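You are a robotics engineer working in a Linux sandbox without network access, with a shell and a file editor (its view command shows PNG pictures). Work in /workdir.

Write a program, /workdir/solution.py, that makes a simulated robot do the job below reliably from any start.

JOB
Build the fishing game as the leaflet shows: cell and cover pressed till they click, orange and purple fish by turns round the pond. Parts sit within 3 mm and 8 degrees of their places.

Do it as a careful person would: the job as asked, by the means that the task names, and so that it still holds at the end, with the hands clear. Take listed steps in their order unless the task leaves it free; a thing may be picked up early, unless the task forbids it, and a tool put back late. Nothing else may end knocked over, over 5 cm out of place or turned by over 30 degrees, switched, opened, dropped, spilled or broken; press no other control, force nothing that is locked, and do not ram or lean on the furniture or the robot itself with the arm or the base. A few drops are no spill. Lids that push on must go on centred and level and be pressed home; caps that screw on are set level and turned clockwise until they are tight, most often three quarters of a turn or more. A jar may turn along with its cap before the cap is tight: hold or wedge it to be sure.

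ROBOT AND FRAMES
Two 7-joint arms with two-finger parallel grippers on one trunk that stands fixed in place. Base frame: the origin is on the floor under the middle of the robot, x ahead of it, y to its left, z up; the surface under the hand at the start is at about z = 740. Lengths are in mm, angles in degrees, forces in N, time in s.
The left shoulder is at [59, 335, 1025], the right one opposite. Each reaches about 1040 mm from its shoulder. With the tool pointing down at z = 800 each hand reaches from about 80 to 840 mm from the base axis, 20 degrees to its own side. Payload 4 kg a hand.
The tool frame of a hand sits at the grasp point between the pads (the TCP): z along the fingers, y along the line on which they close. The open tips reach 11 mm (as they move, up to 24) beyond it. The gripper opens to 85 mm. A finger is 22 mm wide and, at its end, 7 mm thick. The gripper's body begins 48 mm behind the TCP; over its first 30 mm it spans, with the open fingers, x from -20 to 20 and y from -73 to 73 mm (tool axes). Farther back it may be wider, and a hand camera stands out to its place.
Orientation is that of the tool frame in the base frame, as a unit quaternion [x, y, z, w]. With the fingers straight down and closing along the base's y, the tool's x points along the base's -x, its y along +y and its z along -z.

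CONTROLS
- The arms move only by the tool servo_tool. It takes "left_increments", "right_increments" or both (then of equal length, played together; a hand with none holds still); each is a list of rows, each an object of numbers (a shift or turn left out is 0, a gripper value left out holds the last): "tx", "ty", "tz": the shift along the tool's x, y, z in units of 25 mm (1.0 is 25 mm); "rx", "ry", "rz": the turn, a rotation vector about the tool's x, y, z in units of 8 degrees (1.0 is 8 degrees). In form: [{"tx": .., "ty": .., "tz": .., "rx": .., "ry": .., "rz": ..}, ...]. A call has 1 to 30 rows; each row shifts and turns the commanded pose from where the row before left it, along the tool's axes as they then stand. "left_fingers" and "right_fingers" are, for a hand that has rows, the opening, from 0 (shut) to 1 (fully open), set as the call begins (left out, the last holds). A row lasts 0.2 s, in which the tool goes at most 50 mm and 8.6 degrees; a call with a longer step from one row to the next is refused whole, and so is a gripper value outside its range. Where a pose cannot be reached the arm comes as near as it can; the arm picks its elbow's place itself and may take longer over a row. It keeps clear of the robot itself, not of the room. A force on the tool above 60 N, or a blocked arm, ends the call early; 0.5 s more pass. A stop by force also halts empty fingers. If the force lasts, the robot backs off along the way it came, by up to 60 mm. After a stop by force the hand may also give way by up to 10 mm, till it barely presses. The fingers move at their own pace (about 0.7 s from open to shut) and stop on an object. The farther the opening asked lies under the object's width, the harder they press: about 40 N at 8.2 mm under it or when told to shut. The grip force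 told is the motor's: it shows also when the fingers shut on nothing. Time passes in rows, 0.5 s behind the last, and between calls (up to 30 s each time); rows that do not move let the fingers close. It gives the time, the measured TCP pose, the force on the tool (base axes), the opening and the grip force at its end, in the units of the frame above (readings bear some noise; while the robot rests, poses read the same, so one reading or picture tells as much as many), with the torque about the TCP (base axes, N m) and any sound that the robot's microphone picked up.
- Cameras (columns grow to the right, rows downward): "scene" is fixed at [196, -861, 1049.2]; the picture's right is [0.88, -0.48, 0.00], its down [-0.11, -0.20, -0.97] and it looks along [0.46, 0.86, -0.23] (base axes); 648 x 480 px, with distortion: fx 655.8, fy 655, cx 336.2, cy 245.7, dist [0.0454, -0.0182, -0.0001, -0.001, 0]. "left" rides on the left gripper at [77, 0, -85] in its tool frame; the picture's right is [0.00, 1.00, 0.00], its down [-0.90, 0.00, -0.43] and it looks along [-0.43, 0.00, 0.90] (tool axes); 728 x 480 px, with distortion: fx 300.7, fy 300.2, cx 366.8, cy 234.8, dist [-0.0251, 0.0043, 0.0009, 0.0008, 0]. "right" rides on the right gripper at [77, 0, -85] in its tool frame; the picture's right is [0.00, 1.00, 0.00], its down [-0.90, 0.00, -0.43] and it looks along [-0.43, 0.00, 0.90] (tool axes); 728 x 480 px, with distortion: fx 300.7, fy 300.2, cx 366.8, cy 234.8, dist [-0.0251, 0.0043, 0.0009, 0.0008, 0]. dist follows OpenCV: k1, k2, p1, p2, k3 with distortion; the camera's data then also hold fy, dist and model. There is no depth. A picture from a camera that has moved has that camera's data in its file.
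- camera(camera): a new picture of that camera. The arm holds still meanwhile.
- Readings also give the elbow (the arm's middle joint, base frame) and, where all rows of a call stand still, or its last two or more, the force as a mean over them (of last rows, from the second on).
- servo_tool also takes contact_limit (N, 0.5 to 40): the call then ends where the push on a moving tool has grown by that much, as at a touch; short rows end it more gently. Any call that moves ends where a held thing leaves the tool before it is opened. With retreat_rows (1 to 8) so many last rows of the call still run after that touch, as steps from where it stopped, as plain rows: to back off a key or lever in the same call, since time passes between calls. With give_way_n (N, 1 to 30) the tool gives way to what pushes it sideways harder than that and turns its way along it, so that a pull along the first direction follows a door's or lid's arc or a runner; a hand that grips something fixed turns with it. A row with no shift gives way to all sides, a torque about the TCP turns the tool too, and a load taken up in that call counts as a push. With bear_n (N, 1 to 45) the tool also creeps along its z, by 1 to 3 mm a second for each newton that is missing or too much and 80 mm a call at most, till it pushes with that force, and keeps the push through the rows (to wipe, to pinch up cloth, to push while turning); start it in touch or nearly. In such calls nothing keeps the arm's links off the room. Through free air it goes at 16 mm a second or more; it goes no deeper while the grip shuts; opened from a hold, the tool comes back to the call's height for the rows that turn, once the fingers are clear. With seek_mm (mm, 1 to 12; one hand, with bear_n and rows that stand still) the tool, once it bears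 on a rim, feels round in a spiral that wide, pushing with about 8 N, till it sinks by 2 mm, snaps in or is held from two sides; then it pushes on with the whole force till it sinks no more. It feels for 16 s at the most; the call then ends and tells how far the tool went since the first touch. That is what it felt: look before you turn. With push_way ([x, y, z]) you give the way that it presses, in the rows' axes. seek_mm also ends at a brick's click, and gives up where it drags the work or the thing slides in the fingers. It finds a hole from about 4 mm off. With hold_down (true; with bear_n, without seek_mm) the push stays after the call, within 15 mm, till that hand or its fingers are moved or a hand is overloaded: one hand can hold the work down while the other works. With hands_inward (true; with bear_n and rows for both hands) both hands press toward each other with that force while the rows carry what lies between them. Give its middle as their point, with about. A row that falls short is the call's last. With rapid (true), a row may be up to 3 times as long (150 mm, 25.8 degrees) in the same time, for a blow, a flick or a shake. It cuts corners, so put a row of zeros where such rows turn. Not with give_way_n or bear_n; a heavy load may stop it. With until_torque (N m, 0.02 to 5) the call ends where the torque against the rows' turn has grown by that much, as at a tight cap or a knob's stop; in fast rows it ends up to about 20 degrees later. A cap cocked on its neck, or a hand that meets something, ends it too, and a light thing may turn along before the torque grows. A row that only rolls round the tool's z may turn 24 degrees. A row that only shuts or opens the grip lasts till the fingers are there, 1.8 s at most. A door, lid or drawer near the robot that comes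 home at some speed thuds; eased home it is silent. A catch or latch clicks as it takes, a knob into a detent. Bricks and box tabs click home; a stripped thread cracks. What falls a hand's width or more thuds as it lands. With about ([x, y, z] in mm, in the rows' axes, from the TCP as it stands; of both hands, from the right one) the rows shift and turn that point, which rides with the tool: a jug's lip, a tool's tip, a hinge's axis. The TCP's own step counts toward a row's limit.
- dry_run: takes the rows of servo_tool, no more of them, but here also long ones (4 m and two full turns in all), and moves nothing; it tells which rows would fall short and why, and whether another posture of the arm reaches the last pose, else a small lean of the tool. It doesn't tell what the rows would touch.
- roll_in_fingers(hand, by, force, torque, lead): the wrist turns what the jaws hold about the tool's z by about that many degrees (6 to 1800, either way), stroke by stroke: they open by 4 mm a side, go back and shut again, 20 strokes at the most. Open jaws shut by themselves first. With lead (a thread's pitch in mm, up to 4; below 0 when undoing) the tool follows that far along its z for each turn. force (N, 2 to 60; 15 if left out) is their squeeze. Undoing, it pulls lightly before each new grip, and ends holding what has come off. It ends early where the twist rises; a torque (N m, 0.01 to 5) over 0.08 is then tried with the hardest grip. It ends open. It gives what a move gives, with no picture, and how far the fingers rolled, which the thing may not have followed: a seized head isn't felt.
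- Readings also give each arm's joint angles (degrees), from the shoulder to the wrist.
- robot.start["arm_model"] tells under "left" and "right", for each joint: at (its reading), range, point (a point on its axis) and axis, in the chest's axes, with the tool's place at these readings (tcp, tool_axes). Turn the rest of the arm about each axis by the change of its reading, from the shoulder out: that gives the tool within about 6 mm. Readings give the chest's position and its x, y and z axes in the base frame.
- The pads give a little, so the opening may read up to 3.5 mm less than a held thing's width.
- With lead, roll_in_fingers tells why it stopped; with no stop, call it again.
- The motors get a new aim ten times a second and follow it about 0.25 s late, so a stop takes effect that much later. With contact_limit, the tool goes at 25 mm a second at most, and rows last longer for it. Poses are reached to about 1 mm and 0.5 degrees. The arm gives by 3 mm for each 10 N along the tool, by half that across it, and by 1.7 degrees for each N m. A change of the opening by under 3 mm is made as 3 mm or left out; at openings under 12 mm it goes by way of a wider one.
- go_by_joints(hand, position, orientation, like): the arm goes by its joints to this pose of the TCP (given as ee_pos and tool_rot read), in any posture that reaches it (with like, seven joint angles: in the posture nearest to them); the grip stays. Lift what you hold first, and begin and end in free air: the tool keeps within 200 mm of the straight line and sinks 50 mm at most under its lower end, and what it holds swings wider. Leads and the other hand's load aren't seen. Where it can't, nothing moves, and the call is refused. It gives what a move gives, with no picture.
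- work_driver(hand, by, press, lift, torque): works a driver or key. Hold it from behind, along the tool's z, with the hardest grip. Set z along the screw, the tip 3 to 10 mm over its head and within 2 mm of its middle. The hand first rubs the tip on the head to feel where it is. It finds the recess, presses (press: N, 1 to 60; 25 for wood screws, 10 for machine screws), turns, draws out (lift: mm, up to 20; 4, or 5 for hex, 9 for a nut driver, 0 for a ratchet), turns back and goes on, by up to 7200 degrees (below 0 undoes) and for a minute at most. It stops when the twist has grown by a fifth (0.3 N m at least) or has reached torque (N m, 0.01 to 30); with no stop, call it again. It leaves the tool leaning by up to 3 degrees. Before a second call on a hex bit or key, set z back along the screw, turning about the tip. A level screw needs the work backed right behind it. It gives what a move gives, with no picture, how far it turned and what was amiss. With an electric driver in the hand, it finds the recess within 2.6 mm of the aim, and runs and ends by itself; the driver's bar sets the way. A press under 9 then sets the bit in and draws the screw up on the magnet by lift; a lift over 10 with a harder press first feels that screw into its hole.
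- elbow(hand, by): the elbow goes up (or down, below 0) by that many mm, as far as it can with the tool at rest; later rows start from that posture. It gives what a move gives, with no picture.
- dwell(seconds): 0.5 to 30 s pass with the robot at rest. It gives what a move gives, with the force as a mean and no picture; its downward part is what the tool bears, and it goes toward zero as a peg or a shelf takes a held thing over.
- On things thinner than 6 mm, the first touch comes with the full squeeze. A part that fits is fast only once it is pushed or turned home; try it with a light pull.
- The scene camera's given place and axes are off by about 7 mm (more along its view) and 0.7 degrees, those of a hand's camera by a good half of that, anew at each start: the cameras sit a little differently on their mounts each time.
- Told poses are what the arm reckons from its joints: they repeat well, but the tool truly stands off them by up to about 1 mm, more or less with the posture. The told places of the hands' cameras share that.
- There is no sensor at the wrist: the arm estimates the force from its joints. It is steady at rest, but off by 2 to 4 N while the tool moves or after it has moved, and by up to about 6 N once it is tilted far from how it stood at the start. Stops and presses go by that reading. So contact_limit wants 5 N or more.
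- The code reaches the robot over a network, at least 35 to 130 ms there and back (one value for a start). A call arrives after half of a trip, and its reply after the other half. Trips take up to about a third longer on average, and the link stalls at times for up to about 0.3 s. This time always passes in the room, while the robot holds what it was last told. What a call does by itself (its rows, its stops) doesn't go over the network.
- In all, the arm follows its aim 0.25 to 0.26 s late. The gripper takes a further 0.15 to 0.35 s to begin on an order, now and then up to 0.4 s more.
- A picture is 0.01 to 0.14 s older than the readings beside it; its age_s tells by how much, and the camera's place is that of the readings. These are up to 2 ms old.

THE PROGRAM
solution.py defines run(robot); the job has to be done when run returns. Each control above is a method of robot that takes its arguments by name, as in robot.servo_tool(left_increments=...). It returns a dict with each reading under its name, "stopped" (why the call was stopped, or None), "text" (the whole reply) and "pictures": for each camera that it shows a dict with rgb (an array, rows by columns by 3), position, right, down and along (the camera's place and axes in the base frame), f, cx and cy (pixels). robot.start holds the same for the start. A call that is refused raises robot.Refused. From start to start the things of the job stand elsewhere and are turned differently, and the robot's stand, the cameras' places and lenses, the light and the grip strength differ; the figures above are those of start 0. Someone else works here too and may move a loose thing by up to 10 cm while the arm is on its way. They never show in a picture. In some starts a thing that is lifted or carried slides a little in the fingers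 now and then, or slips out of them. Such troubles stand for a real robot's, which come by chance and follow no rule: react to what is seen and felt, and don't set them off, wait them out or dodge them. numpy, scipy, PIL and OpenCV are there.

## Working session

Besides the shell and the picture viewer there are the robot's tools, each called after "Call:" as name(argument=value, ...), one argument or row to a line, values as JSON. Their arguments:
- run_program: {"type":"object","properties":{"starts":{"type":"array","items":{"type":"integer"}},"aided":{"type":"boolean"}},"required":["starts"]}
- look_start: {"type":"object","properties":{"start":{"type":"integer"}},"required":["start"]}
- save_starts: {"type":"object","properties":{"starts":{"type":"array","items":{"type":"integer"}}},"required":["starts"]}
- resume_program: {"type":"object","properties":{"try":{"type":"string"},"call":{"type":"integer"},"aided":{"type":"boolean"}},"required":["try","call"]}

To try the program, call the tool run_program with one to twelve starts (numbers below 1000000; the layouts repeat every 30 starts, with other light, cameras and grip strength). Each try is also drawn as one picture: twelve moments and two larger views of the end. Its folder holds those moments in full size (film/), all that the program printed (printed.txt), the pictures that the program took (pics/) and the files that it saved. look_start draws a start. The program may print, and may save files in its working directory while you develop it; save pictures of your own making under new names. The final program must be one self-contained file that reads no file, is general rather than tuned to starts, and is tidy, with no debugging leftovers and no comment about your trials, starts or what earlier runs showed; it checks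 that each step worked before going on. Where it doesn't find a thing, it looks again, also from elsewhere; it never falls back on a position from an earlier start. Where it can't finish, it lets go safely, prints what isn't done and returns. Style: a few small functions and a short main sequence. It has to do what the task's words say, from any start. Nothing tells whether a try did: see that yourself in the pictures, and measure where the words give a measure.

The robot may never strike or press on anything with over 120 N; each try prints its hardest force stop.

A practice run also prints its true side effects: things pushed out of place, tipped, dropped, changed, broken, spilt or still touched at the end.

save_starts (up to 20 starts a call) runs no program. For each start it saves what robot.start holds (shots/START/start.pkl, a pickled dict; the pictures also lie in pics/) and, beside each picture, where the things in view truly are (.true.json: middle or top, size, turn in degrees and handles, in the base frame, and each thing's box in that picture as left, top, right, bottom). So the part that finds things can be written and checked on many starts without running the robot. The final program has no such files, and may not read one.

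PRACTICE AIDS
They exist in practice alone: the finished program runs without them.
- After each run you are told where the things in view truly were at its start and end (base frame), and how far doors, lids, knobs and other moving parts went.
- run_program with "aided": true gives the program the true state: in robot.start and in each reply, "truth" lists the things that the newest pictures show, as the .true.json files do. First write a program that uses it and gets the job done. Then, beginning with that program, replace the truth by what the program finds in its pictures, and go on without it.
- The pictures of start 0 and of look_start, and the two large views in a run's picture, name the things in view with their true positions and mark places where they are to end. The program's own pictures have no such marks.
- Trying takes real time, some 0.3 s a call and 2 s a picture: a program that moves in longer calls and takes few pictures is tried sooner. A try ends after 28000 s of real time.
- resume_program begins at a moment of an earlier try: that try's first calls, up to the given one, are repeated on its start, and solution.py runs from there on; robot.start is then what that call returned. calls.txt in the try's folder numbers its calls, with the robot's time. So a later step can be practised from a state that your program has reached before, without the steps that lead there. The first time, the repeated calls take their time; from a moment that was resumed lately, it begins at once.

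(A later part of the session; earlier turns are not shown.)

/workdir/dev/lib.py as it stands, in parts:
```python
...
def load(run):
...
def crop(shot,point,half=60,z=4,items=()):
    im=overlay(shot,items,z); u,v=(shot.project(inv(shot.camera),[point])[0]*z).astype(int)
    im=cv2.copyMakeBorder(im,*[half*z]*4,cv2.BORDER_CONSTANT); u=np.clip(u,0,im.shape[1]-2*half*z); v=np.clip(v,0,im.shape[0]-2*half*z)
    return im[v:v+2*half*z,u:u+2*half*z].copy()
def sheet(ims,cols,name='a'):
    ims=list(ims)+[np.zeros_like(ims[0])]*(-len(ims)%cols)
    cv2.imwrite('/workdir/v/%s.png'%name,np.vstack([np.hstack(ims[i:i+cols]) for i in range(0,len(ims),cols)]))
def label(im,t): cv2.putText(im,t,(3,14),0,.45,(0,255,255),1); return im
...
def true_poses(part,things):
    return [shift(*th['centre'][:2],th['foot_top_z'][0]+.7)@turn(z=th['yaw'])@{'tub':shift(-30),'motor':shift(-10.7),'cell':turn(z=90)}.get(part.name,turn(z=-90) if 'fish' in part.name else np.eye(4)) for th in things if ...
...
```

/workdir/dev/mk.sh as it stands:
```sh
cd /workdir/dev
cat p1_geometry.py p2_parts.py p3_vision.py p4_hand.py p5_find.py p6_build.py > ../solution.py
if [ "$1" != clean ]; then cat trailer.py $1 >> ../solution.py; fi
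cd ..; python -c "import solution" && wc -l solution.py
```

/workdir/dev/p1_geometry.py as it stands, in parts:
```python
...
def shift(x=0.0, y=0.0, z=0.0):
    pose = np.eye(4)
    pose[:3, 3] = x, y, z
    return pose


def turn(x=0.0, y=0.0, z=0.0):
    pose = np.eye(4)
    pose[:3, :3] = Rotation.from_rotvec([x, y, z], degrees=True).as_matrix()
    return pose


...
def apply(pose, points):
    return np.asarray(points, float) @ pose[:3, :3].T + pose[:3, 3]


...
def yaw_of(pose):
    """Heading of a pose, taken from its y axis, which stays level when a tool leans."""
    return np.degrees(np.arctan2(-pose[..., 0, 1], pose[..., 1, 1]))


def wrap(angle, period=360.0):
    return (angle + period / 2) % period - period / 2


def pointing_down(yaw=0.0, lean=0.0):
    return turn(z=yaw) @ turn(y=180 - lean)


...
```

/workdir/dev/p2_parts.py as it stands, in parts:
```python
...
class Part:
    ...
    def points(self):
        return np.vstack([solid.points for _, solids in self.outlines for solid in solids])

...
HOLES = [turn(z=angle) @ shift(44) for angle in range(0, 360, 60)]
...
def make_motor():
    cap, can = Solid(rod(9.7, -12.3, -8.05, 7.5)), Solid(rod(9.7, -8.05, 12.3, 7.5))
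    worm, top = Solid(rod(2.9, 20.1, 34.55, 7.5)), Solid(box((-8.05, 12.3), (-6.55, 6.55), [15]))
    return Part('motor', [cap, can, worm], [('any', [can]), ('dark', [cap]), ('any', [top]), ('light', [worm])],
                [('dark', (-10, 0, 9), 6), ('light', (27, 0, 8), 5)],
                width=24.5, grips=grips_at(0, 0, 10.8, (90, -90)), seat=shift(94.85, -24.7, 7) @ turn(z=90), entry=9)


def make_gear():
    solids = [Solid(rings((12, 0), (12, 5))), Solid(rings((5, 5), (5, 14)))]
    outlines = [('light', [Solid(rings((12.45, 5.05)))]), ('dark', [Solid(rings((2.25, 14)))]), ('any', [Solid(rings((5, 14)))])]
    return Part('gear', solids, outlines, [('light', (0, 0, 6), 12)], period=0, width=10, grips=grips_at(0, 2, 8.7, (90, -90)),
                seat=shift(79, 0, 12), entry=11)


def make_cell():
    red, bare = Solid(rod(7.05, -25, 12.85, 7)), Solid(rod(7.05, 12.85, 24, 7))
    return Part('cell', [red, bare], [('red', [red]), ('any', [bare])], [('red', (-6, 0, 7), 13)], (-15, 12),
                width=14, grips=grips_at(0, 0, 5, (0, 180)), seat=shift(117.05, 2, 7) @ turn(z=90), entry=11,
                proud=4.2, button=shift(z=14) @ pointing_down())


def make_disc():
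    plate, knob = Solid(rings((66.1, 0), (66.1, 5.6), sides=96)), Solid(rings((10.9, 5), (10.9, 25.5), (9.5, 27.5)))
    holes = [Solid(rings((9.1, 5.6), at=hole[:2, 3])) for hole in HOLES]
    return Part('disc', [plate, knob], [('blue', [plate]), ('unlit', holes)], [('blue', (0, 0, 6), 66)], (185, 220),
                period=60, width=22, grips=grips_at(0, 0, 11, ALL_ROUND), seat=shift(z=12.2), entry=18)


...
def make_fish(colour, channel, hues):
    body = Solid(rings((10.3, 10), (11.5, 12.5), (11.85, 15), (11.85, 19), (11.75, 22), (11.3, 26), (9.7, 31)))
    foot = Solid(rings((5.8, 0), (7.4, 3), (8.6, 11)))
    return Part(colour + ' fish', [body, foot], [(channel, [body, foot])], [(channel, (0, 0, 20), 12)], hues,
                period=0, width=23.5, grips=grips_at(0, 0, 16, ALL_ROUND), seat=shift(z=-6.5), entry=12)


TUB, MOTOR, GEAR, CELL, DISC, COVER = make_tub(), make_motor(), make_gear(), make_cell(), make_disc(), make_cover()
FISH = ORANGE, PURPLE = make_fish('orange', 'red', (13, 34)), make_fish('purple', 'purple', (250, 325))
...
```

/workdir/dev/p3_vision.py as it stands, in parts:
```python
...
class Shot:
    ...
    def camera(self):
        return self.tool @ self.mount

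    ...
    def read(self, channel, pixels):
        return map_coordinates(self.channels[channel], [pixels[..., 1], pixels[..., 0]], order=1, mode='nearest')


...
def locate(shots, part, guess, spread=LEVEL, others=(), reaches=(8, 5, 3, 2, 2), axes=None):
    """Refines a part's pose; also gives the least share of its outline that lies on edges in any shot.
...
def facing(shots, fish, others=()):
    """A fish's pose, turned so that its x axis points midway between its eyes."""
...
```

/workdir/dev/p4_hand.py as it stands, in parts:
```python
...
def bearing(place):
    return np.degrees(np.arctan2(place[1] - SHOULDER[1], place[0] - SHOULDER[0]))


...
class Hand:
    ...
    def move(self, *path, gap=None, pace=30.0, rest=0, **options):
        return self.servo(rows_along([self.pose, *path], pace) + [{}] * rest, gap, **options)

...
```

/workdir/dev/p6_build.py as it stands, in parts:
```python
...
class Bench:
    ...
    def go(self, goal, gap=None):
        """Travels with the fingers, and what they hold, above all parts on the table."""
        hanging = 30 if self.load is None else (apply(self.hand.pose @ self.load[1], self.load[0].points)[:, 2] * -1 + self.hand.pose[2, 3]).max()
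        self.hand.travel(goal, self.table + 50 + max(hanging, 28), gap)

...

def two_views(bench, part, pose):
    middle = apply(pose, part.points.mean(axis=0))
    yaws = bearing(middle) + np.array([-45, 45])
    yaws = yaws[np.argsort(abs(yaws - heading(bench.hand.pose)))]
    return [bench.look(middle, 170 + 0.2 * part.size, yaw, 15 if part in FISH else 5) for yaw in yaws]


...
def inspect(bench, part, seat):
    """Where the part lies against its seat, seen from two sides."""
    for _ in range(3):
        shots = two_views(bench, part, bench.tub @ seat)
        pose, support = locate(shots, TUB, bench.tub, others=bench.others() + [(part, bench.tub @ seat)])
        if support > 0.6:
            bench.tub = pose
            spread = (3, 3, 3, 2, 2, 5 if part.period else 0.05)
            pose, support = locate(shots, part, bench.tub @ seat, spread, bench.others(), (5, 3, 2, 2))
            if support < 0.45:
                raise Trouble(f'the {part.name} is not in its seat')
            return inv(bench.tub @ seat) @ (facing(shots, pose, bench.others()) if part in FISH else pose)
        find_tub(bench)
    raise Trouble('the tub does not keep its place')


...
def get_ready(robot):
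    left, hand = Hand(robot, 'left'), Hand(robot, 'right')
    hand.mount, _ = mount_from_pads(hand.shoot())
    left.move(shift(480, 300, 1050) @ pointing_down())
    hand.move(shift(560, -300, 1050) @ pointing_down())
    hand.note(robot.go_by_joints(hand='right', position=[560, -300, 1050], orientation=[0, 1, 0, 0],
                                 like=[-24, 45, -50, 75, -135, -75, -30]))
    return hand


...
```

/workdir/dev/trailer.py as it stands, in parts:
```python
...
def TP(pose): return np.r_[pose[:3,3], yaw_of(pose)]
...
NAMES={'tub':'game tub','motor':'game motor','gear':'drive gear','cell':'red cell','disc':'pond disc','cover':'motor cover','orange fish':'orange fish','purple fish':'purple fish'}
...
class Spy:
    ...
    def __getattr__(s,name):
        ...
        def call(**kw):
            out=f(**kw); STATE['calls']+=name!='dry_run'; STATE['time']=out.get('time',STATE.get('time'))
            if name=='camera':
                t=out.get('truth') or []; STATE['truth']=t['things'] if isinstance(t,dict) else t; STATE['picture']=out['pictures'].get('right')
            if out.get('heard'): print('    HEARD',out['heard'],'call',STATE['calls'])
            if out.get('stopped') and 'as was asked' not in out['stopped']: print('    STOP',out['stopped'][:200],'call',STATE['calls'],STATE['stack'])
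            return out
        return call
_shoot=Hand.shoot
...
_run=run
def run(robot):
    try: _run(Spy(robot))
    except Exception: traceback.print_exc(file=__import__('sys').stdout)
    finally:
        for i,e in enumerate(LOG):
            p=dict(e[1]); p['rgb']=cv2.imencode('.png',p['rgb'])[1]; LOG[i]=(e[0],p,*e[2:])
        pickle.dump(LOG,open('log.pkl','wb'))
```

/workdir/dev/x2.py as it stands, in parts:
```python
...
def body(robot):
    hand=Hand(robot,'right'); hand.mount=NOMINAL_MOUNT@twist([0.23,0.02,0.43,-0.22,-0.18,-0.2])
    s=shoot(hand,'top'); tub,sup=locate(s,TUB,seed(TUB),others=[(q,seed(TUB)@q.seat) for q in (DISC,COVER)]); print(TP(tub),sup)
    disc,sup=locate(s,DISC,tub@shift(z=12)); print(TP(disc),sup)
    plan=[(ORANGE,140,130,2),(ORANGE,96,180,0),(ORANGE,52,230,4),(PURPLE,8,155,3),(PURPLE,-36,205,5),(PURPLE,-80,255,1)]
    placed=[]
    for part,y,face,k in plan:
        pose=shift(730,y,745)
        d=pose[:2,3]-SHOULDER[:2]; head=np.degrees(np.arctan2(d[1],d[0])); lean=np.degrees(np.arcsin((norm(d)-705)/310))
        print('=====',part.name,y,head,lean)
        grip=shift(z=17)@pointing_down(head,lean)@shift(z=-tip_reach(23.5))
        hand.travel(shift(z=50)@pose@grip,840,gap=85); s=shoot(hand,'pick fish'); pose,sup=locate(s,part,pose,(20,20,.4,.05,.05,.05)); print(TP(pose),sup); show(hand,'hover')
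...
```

```bash
cd /workdir; ls runs/010_start1 | head -20; du -sh runs/010_start1; for k in 1 2 3; do echo "--- $k"; grep -E 'OFF|Trouble|STOP|HEARD|clicked|picked|let go|mount' runs/010_start$k/printed.txt | cut -c1-130 | sed 's/^ *//' | paste -sd'|' | sed 's/|picked/\npicked/g; s/  */ /g'; done
```

```text
calls.txt
film
film.png
log.pkl
pics
printed.txt
solution.py
107M	runs/010_start1
--- 1
mount [-4.63 3.04 1.22 0.13 0.12 -0.35] tub [590.12 -96.72 741.14 -91.28]
picked: tool yaw 86 lean 0 gap 25.3|let go at [ 94.85 -25.36 6.29 -0.33 -0.32 89.88] F [-2.1, -0.7, 2.4]|OFF motor [-0.38 -0.18 -0.41 -0.16 -0.92 0.15]
picked: tool yaw -1 lean 0 gap 9.9|let go at [79.32 -0.3 10.78 0.03 0.02 0.01] F [-0.4, -1.0, 1.9]|OFF gear [-0.3 0.12 -0.28 1.41 0.98 0. ]
picked: tool yaw -18 lean 0 gap 14.4|let go at [117.4 2.58 10.58 0.1 0.14 90.05] F [-2.1, -0.8, 0.4]|HEARD snap call 90|clicked True|OFF cell [ 0.12 -0.04 -0.48 0.21 0.21 -0.96]
picked: tool yaw 48 lean 0 gap 21.8|let go at [-0.23 -0.38 11.9 -0.07 -0.02 -0.35] F [-1.0, 0.1, 2.7]|OFF disc [-0.29 -0.32 -0.45 0.16 0.06 -0.12]|Trouble: the cover is no longer where it was
picked: tool yaw -15 lean 0 gap 58.9|let go at [100.41 0.37 11.88 0. -0.17 -0.08] F [-1.8, -0.5, -0.8]|HEARD snap call 160|clicked True|OFF cover [ 0.05 -0.29 0.01 -0.07 -0.73 -0.06]
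picked: tool yaw 39 lean 22 gap 24.0|let go at [ -22.26 -37.31 5.37 0.08 0.22 -119.76] F [0.2, -0.4, 5.2]|OFF orange fish [-0.03 -0.65 -0.24 0.03 -0.21 18. ]
picked: tool yaw 29 lean 18 gap 23.7|let go at [43.61 0.32 5.06 0.09 -0.03 0.02] F [-1.6, -1.7, 3.3]|OFF orange fish [-1.22 0.29 -0.41 -0.18 0.7 0. ]
picked: tool yaw 20 lean 14 gap 23.7|let go at [-22.66 38.32 5.04 0.09 0.47 119.96] F [-2.5, -0.3, 2.8]|OFF orange fish [-0.02 -0.33 -0.26 0.06 0.22 -4. ]
picked: tool yaw 23 lean 10 gap 24.0|let go at [ 21.74 -38.28 5.14 0.01 0.23 -59.91] F [-1.9, -0.3, 0.4]|OFF purple fish [-0.74 -0.62 -0.44 -0.14 0.85 -2. ]
picked: tool yaw 26 lean 6 gap 24.0|let go at [21.96 37.71 5.03 -0.3 -0.06 59.73] F [-0.2, 1.4, 3.6]|OFF purple fish [-0.02 0.81 -0.43 0.25 -0.64 0. ]
picked: tool yaw 179 lean 4 gap 23.7|let go at [-44.26 -0.22 5.07 -0.03 0.03 179.9 ] F [-1.8, -0.1, 4.5]|OFF purple fish [ 0.97 -0.79 -0.48 -0.72 -0.55 -0. ]
--- 2
mount [-1.38 -0.19 -1.65 0.07 0.15 -0.1 ] tub [588.98 -93.76 741.46 -87.22]
picked: tool yaw 79 lean 0 gap 25.5|let go at [ 94.89 -24.45 6.36 0.22 -0.28 90.23] F [0.3, -0.8, 4.7]|OFF motor [ 0.31 0.15 -0.92 0.7 -0.98 0.5 ]
picked: tool yaw 8 lean 0 gap 9.4|let go at [79.43 0.03 11.43 0.16 -0.45 0.06] F [-1.2, -0.8, 4.2]|OFF gear [-0.05 0.56 -0.32 1.82 0.4 0. ]
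picked: tool yaw -22 lean 0 gap 14.3|let go at [117.28 2.44 10.95 -0.05 -0.23 90.24] F [-0.2, -0.3, 0.2]|HEARD snap call 90|clicked True|OFF cell [ 0.08 0.06 -0.35 0.37 0.5 -0.29]
picked: tool yaw 55 lean 0 gap 22.0|let go at [-0.04 0.25 12.39 -0.05 -0.18 0.15] F [-2.3, -1.1, 5.1]|OFF disc [-0.06 -0.08 -0.19 0.07 0.02 0.62]
picked: tool yaw 26 lean 0 gap 58.8|let go at [100.98 0.1 12.02 0.09 -0.38 -0.01] F [-0.6, -0.6, 1.9]|HEARD snap call 150|clicked True|OFF cover [-0.02 -0.18 -0.04 -0.06 -0.49 -0.03]
picked: tool yaw 35 lean 14 gap 23.4|let go at [43.53 -0.43 4.98 0.2 -0.02 -0.21] F [-1.3, -2.0, 3.1]|OFF orange fish [-1.24 0.01 -0.31 -0.26 0.25 -0. ]
picked: tool yaw 40 lean 22 gap 24.1|let go at [ -22.81 -38.77 4.37 0.07 0.15 -120.04] F [-2.6, -2.8, 3.4]|OFF orange fish [ 1.05 -0.36 -0.33 0.08 0.34 -0. ]
picked: tool yaw 44 lean 18 gap 24.1|let go at [-21.62 37.9 5.42 -0.3 -0.28 119.84] F [0.4, -0.1, 2.0]|OFF orange fish [ -0.94 -0.59 -0.15 0. 0.16 -20. ]
picked: tool yaw 36 lean 10 gap 23.4|let go at [ 21.3 -38.4 5.34 0.17 0.17 -59.85] F [-1.5, -1.9, 4.1]|OFF purple fish [-0.76 -0.94 -0.66 0.33 0.48 -0. ]
picked: tool yaw 25 lean 6 gap 24.1|let go at [-44.03 0.3 5.29 0.38 -0.27 180. ] F [-0.2, -0.9, 2.9]|OFF purple fish [-0.81 -1.9 -0.34 -0.46 -0.04 -2. ]
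picked: tool yaw 28 lean 4 gap 24.1|let go at [21.69 38.02 4.89 0.08 0.52 60.04] F [-1.7, -1.5, 4.2]|OFF purple fish [ 0.12 0.54 -0.47 0.27 -0.43 0. ]
--- 3
mount [-1.53 -0.27 1.05 -0.46 0.19 -0.2 ] tub [560.74 -89.8 740.7 -71.89]
picked: tool yaw 89 lean 0 gap 25.2|let go at [ 94.22 -24.81 5.94 0.23 0.27 90.16] F [-1.7, -2.3, 3.8]|OFF motor [ 0.19 0.13 -0.85 -0.16 -1.01 0.62]
picked: tool yaw 19 lean 0 gap 9.2|let go at [79.29 -0.06 10.61 0.32 0.2 -0.09] F [-2.4, -2.2, 5.1]|OFF gear [-0.17 0.16 -0.58 1.79 0.89 -0. ]
picked: tool yaw 13 lean 0 gap 14.4|STOP stopped in row 5 (right hand): the held thing left the tool; the commanded pose is now the measured one call 78 ['install|Trouble: stopped in row 5 (right hand): the held thing left the tool; the commanded pose is now the measured one|Trouble: the cell is no longer where it was
picked: tool yaw -7 lean 0 gap 14.8|let go at [117.05 2.26 10.2 0.07 -0.38 90. ] F [-0.8, -1.3, 0.0]|HEARD snap call 115|clicked True|OFF cell [-0.39 -0.02 -0.21 0.41 0.18 -0.76]
picked: tool yaw 72 lean 0 gap 21.2|let go at [ 0.51 0.23 12.11 -0.11 0. -0. ] F [-0.4, -1.3, 1.0]|OFF disc [ 0.42 -0.2 -0.27 0.12 -0.12 0.03]
picked: tool yaw -6 lean 0 gap 58.8|let go at [100.87 0.09 12.29 0.18 0.09 -0.15] F [-0.6, -0.8, 1.8]|HEARD snap call 173|clicked True|OFF cover [-0.15 -0.01 -0.11 -0.16 -0.42 0.04]
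picked: tool yaw 38 lean 22 gap 24.0|let go at [ -22.33 -37.39 4.73 -0.18 0.21 -120.31] F [-0.7, -1.0, 2.7]|OFF orange fish [-0.42 0.15 -0.17 0.35 -0.28 2. ]
picked: tool yaw 28 lean 18 gap 24.0|let go at [43.16 0.23 5.17 -0.07 0.08 0.21] F [-0.4, -1.3, 0.1]|OFF orange fish [-1.22 -0.15 -0.15 -0.2 0.16 -0. ]
picked: tool yaw 7 lean 16 gap 24.0|let go at [-22.1 38.45 5.37 0.03 -0.3 119.81] F [-0.3, -1.6, 4.3]|OFF orange fish [ -0.08 0.12 -0.17 -0.38 0.79 -10. ]
picked: tool yaw 36 lean 10 gap 23.6|let go at [-44.16 0.59 4.94 -0.08 -0.03 179.73] F [-1.7, -0.6, 5.0]|OFF purple fish [-0.06 -1.28 -0.4 -0.13 -0.03 -2. ]
picked: tool yaw 25 lean 6 gap 24.0|let go at [ 22.44 -37.86 4.83 -0.15 0.07 -60.29] F [-1.4, -0.6, 1.3]|OFF purple fish [-0.62 0.96 -0.4 0.21 0.26 -0. ]
picked: tool yaw 28 lean 4 gap 24.0|let go at [22.08 38.78 5.12 0.07 0.32 59.79] F [-0.4, -0.6, 3.7]|OFF purple fish [ 0.86 -0.33 -0.31 0.19 -0.21 0. ]
```

```bash
cd /workdir; grep -A9 -m1 '== orange' runs/010_start1/printed.txt | cut -c1-170; grep -A26 -m1 '== cell' runs/010_start3/printed.txt | cut -c1-170; grep -A8 -m1 '== cover' runs/010_start1/printed.txt | cut -c1-170; cd dev; cat > t6.py <<'EOF'
exec(open('lib.py').read())
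for run in sys.argv[1:]:
    L=load(run); print(run,[(i,t['centre'],t['yaw'],t['tilt']) for i,e in enumerate(L.raw) for t in e[5] if t['name']=='red cell' and i>15 and i<34])
EOF
python t6.py 010_start3; sed -n 72,82p ../runs/010_start3/calls.txt
```

```text
== orange fish t=285.0 call 165
    find #53 orange fish 0.83 moved [-1.51 -4.73  3.42 -0.   -0.   -6.41] truth-est [-0.36  0.12 -0.25] yaw 129 tilt 0/0
    found [730.36 139.88 744.75 128.61] truth-est [-0.36  0.12 -0.25] yaw 1 tilt 0/0
    pick #54 orange fish 0.80 moved [ 0.07 -0.01  0.02 -0.    0.   -0.  ] truth-est [-0.33  0.06 -0.27] yaw 1 tilt 0/0
    picked: tool yaw 39 lean 22 gap 24.0
    insert/aim/track_load #55 orange fish 0.87 moved [-0.02  0.66 -0.18  0.08 -0.01  0.01] truth-est [0.82 0.95 0.27] yaw 18 tilt 1/0
    insert/aim/track_tub #55 tub 1.00 moved [-0.14 -0.53  0.13  0.01  0.    0.01] truth-est [-0.42  0.9  -0.52] yaw -0 tilt 0/0
    let go at [ -22.26  -37.31    5.37    0.08    0.22 -119.76] F [0.2, -0.4, 5.2]
    inspect #57 tub 1.00 moved [ 0.03  0.33 -0.04  0.01  0.01  0.03] truth-est [-0.76  0.94 -0.48] yaw -0 tilt 0/0
    inspect #57 orange fish 1.00 moved [-0.03 -0.65 -0.24  0.06 -0.2  -0.  ] truth-est [ 0.08  0.79 -0.07] yaw 18 tilt 0/0
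== cell t=122.5 call 64
    find #23 cell 0.91 moved [ 0.   -0.19 -0.38 -0.    0.   -0.19] truth-est [0.13 1.16 0.55] yaw 0 tilt 0/0
    found [ 610.87 -411.16  740.15   13.7 ] truth-est [0.13 1.16 0.55] yaw 0 tilt 0/0
    pick #24 cell 0.90 moved [ 0.16 -0.07 -0.01  0.    0.   -0.07] truth-est [-0.05  1.19  0.56] yaw 0 tilt 0/0
    picked: tool yaw 13 lean 0 gap 14.4
    STOP stopped in row 5 (right hand): the held thing left the tool; the commanded pose is now the measured one call 78 ['install', 'insert', 'aim']
Trouble: stopped in row 5 (right hand): the held thing left the tool; the commanded pose is now the measured one
== cell t=148.7 call 79
    find #27 cell 0.93 moved [-0.05  0.15  0.29  0.    0.   -0.2 ] truth-est [ 0.09  0.13 -0.11] yaw 179 tilt 98/0
    found [ 606.91 -365.13  740.81    9.57] truth-est [ 0.09  0.13 -0.11] yaw 179 tilt 98/0
    pick #28 cell 0.00 moved [-0. -0.  0. -0.  0.  0.] truth-est [ -4.91 -57.87  -0.11] yaw -17 tilt 45/0
Trouble: the cell is no longer where it was
== cell t=166.9 call 89
    find #31 cell 0.91 moved [-0.27  0.14  0.31 -0.    0.   -0.02] truth-est [ 0.34  0.96 -0.26] yaw -0 tilt 45/0
    found [ 601.66 -423.96  740.96   -6.72] truth-est [ 0.34  0.96 -0.26] yaw -0 tilt 45/0
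    pick #32 cell 0.90 moved [-0.15  0.21 -0.02 -0.    0.   -0.07] truth-est [ 0.47  0.74 -0.24] yaw -0 tilt 45/0
    picked: tool yaw -7 lean 0 gap 14.8
    insert/aim/track_load #33 cell 0.93 moved [ 0.18  0.04  0.03  0.   -0.01  0.31] truth-est [-0.24  0.03  0.62] yaw -1 tilt 43/0
    insert/aim/track_tub #33 tub 1.00 moved [ 0.03  0.04  0.31  0.   -0.   -0.24] truth-est [ 0.22  1.18 -0.25] yaw 0 tilt 0/0
    let go at [117.05   2.26  10.2    0.07  -0.38  90.  ] F [-0.8, -1.3, 0.0]
    press/track_tub #34 tub 1.00 moved [ 0.32  0.    0.03 -0.01 -0.01  0.13] truth-est [ 0.06  1.46 -0.28] yaw 0 tilt 0/0
    HEARD snap call 115
  clicked True
    inspect #36 tub 0.93 moved [ 0.09 -0.08 -0.17 -0.    0.05  0.31] truth-est [-0.05  1.53 -0.08] yaw 0 tilt 0/0
    inspect #36 cell 0.88 moved [-0.39 -0.02 -0.21  0.41  0.18 -0.76] truth-est [0.5  0.88 0.16] yaw -0 tilt 35/0
  OFF cell [-0.39 -0.02 -0.21  0.41  0.18 -0.76]
== disc t=216.4 call 120
== cover t=213.4 call 121
    find #39 cover 1.00 moved [-0.05  0.04  0.26 -0.   -0.01  0.01] truth-est [-0.39  0.49 -1.36] yaw 0 tilt 0/0
    found [ 680.39 -301.49  741.96 -107.08] truth-est [-0.39  0.49 -1.36] yaw 0 tilt 0/0
    pick #40 cover 0.02 moved [ 0.    1.26 -0.   -0.    0.   -0.28] truth-est [ 50.41 -65.14  -1.36] yaw 2 tilt 0/0
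Trouble: the cover is no longer where it was
== cover t=230.5 call 131
    find #44 cover 1.00 moved [-0.06  0.03  0.18  0.01 -0.02  0.03] truth-est [ 0.2   0.23 -0.93] yaw 0 tilt 0/0
    found [ 731.8  -367.24  741.53 -105.35] truth-est [ 0.2   0.23 -0.93] yaw 0 tilt 0/0
    pick #45 cover 1.00 moved [-0.24 -0.21  0.11  0.01 -0.01 -0.  ] truth-est [ 0.33 -0.05 -1.05] yaw 0 tilt 0/0
010_start3 [(16, [611.0, -410.0, 747.0], -76.0, 0), (17, [611.0, -410.0, 747.0], -76.0, 0), (18, [611.0, -410.0, 747.0], -76.0, 0), (19, [611.0, -410.0, 747.0], -76.0, 0), (20, [611.0, -410.0, 747.0], -76.0, 0), (21, [611.0, -410.0, 747.0], -76.0, 0), (22, [611.0, -410.0, 747.0], -76.0, 0), (23, [611.0, -410.0, 747.0], -76.0, 0), (24, [611.0, -410.0, 747.0], -76.0, 0), (25, [607.0, -365.0, 747.0], 99.0, 98), (26, [607.0, -365.0, 747.0], 99.0, 98), (27, [607.0, -365.0, 747.0], 99.0, 98), (28, [602.0, -423.0, 747.0], -97.0, 45), (29, [602.0, -423.0, 747.0], -97.0, 45), (30, [602.0, -423.0, 747.0], -97.0, 45), (31, [602.0, -423.0, 747.0], -97.0, 45), (32, [602.0, -423.0, 747.0], -97.0, 45), (33, [598.0, -201.0, 779.0], -73.0, 43)]
72 139.6 s servo_tool
73 139.7 s camera
74 141.2 s servo_tool
75 142.4 s servo_tool
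76 144.4 s servo_tool
77 145.8 s servo_tool
78 147.3 s servo_tool
79 148.7 s servo_tool
80 151.8 s servo_tool
81 151.9 s camera
82 155.3 s servo_tool
```

```bash
cd /workdir/dev; cat > t7.py <<'EOF'
exec(open('lib.py').read())
import re
ims=[]
for run in sys.argv[1:]:
    L=load(run); txt=open(glob.glob('../runs/%s*/printed.txt'%run)[0]).read()
    for m in re.finditer(r'inspect #(\d+) (\w+) fish',txt):
        i=int(m[1]); part=ORANGE if m[2]=='orange' else PURPLE; sh=[L[i-1][1],L[i][1]]
        c=sh[1].camera@(0,0,176,1); q=min(true_poses(part,L[i][2]),key=lambda q:norm(q[:3,3]-c[:3]))
        p,s=locate(sh,part,q,(3,3,3,.05,.05,.05),[(DISC,L[i][4]@DISC.seat)]); print(run,i,round(s,2),round(wrap(yaw_of(facing(sh,p))-yaw_of(q))),round(wrap(yaw_of(q)-bearing(q[:3,3]))))
        if part is ORANGE and len(ims)<18: ims+=[label(crop(s,apply(p,[0,0,18]),32,3),f'{i}') for s in sh]
sheet(ims,6)
EOF
python t7.py 010_start1 010_start2 010_start3
```

```text
010_start1 57 1.0 0 139
010_start1 64 0.94 0 -110
010_start1 71 1.0 -4 5
010_start1 78 1.0 0 -178
010_start1 85 0.97 0 -53
010_start1 94 1.0 0 62
010_start2 52 0.94 0 -107
010_start2 60 0.96 0 126
010_start2 67 1.0 -22 9
010_start2 74 0.94 0 -172
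010_start2 81 1.0 0 64
010_start2 88 0.95 -2 -46
010_start3 59 0.98 -2 141
010_start3 66 1.0 0 -95
010_start3 73 1.0 -4 18
010_start3 80 1.0 -2 77
010_start3 87 0.91 0 -156
010_start3 94 0.89 -2 -33
```

View /workdir/v/a.png

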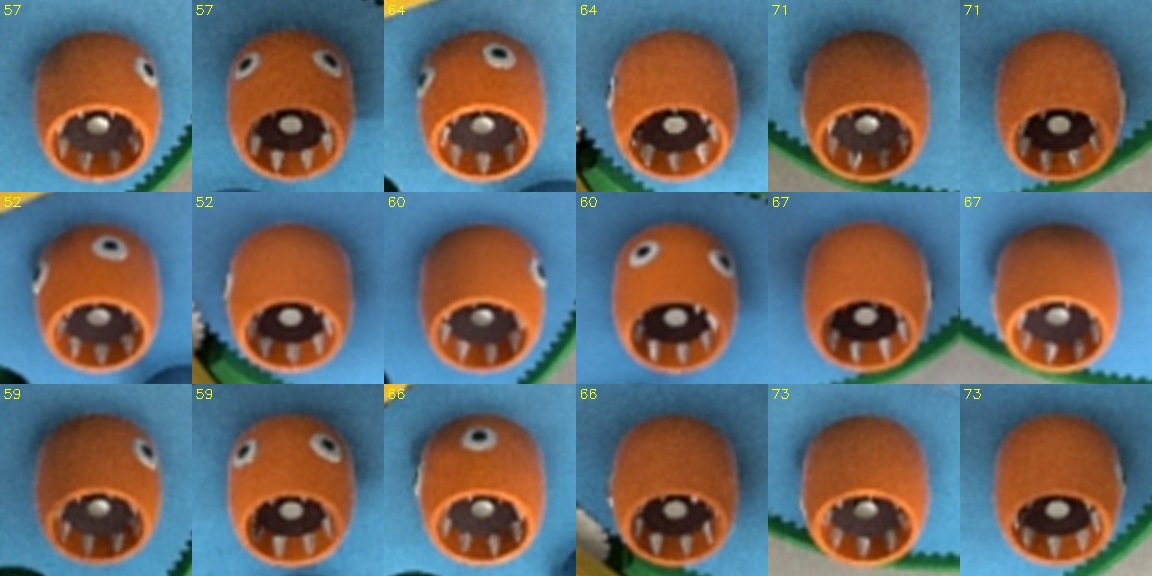

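```bash
cd /workdir/dev; python - <<'EOF'
s=open('p2_parts.py').read()
s=s.replace("shift(94.85, -24.7, 7)","shift(94.85, -24.7, 6.4)").replace("shift(79, 0, 12)","shift(79, 0, 11.5)").replace("shift(117.05, 2, 7)","shift(117.05, 2, 6.7)").replace("shift(z=12.2)","shift(z=12)").replace("shift(z=-6.5)","shift(z=-6.7)")
open('p2_parts.py','w').write(s)
s=open('p6_build.py').read()
s=s.replace("""def two_views(bench, part, pose):
    middle = apply(pose, part.points.mean(axis=0))
    yaws = bearing(middle) + np.array([-45, 45])
""","""def two_views(bench, part, pose, facing_it=False):
    middle = apply(pose, part.points.mean(axis=0))
    side = wrap(yaw_of(pose) + 180 - bearing(middle)).clip(-100, 100) if facing_it else 0
    yaws = bearing(middle) + side + np.array([-45, 45])
""").replace("shots = two_views(bench, part, bench.tub @ seat)","shots = two_views(bench, part, bench.tub @ seat, part in FISH)").replace("self.table + 50 +","self.table + 45 +")
s=s.replace("left.move(shift(480, 300, 1050) @ pointing_down())","left.move(shift(380, 420, 1080) @ pointing_down(-20)); print(TP(left.pose), left.reply['left_joint angles'])")
open('p6_build.py','w').write(s)
s=open('trailer.py').read()
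s=s.replace("LOG=[];","""_print=print; _file=[]
def print(*a,**k):
    k.pop('file',None); _print(*a,**k,file=_file[0],flush=True)
    if str(a[0]).startswith(('Trouble','Not done','Done','EVAL','Traceback','The ')): _print(str(a[0])[:150])
LAST={}
def evaluate():
    out=[]; worst=0
    def add(name,t,tub,seat,mid,dyaw,period):
        T=shift(*tub['centre'][:2],740)@turn(z=tub['yaw'])@shift(-30); c=apply(inv(T),t['centre'])
        seats=seat if isinstance(seat,list) else [seat]; s=min(seats,key=lambda s:norm(apply(s,mid)-c)); e=c-apply(s,mid)
        ey=wrap(t['yaw']+dyaw-tub['yaw']-yaw_of(s),period) if period else 0; tilt=0 if name=='cell' else t['tilt']
        bad=norm(e)>2.8 or abs(ey)>7 or tilt>6
        out.append(('BAD ' if bad else '')+f"{name[:3]} {norm(e):.1f}/{ey:.0f}/{tilt}"); return bad
    bad=0
    for part,mid,dyaw,period in ((MOTOR,(10.7,0,8),0,360),(GEAR,(0,0,7.5),0,0),(CELL,(0,0,7.3),90,180),(DISC,(0,0,14),0,60),(COVER,(0,0,9),0,360)):
        if part.name in LAST: bad+=add(part.name,*LAST[part.name],part.seat,mid,dyaw,period)
    tub=[t for t in STATE['truth'] if t['name']=='game tub']; n=0
    for t in STATE['truth']:
        for part,holes in ((ORANGE,HOLES[::2]),(PURPLE,HOLES[1::2])):
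            if t['name']==part.name and tub: n+=1; bad+=add(part.name,t,tub[0],[DISC.seat@h@part.seat for h in holes],(0,0,15.7),-90,360)
    if LAST: print('EVAL '+('ok ' if not bad and n==6 else 'FAIL ')+' '.join(out))
LOG=[];""")
s=s.replace("STATE['picture']=out['pictures'].get('right')","""STATE['picture']=out['pictures'].get('right')
                tub=[t for t in STATE['truth'] if t['name']=='game tub']
                for k,v in NAMES.items():
                    for t in STATE['truth']:
                        if t['name']==v and tub: LAST[k]=(t,tub[0])""")
s=s.replace("    try: _run(Spy(robot))\n    except Exception: traceback.print_exc(file=__import__('sys').stdout)\n    finally:\n","    _file[:]=[open('log.txt','w')]; LOG.clear(); LAST.clear()\n    try: _run(Spy(robot))\n    except Exception: print(traceback.format_exc()); _print(traceback.format_exc()[-300:])\n    finally:\n        evaluate()\n")
open('trailer.py','w').write(s)
EOF
sh mk.sh; wc -l p*.py; rm -rf ../runs/00[3-9]*/pics ../runs/010*/pics
```

```text
912 solution.py
  101 p1_geometry.py
  111 p2_parts.py
  176 p3_vision.py
  106 p4_hand.py
   70 p5_find.py
  260 p6_build.py
  824 total
```

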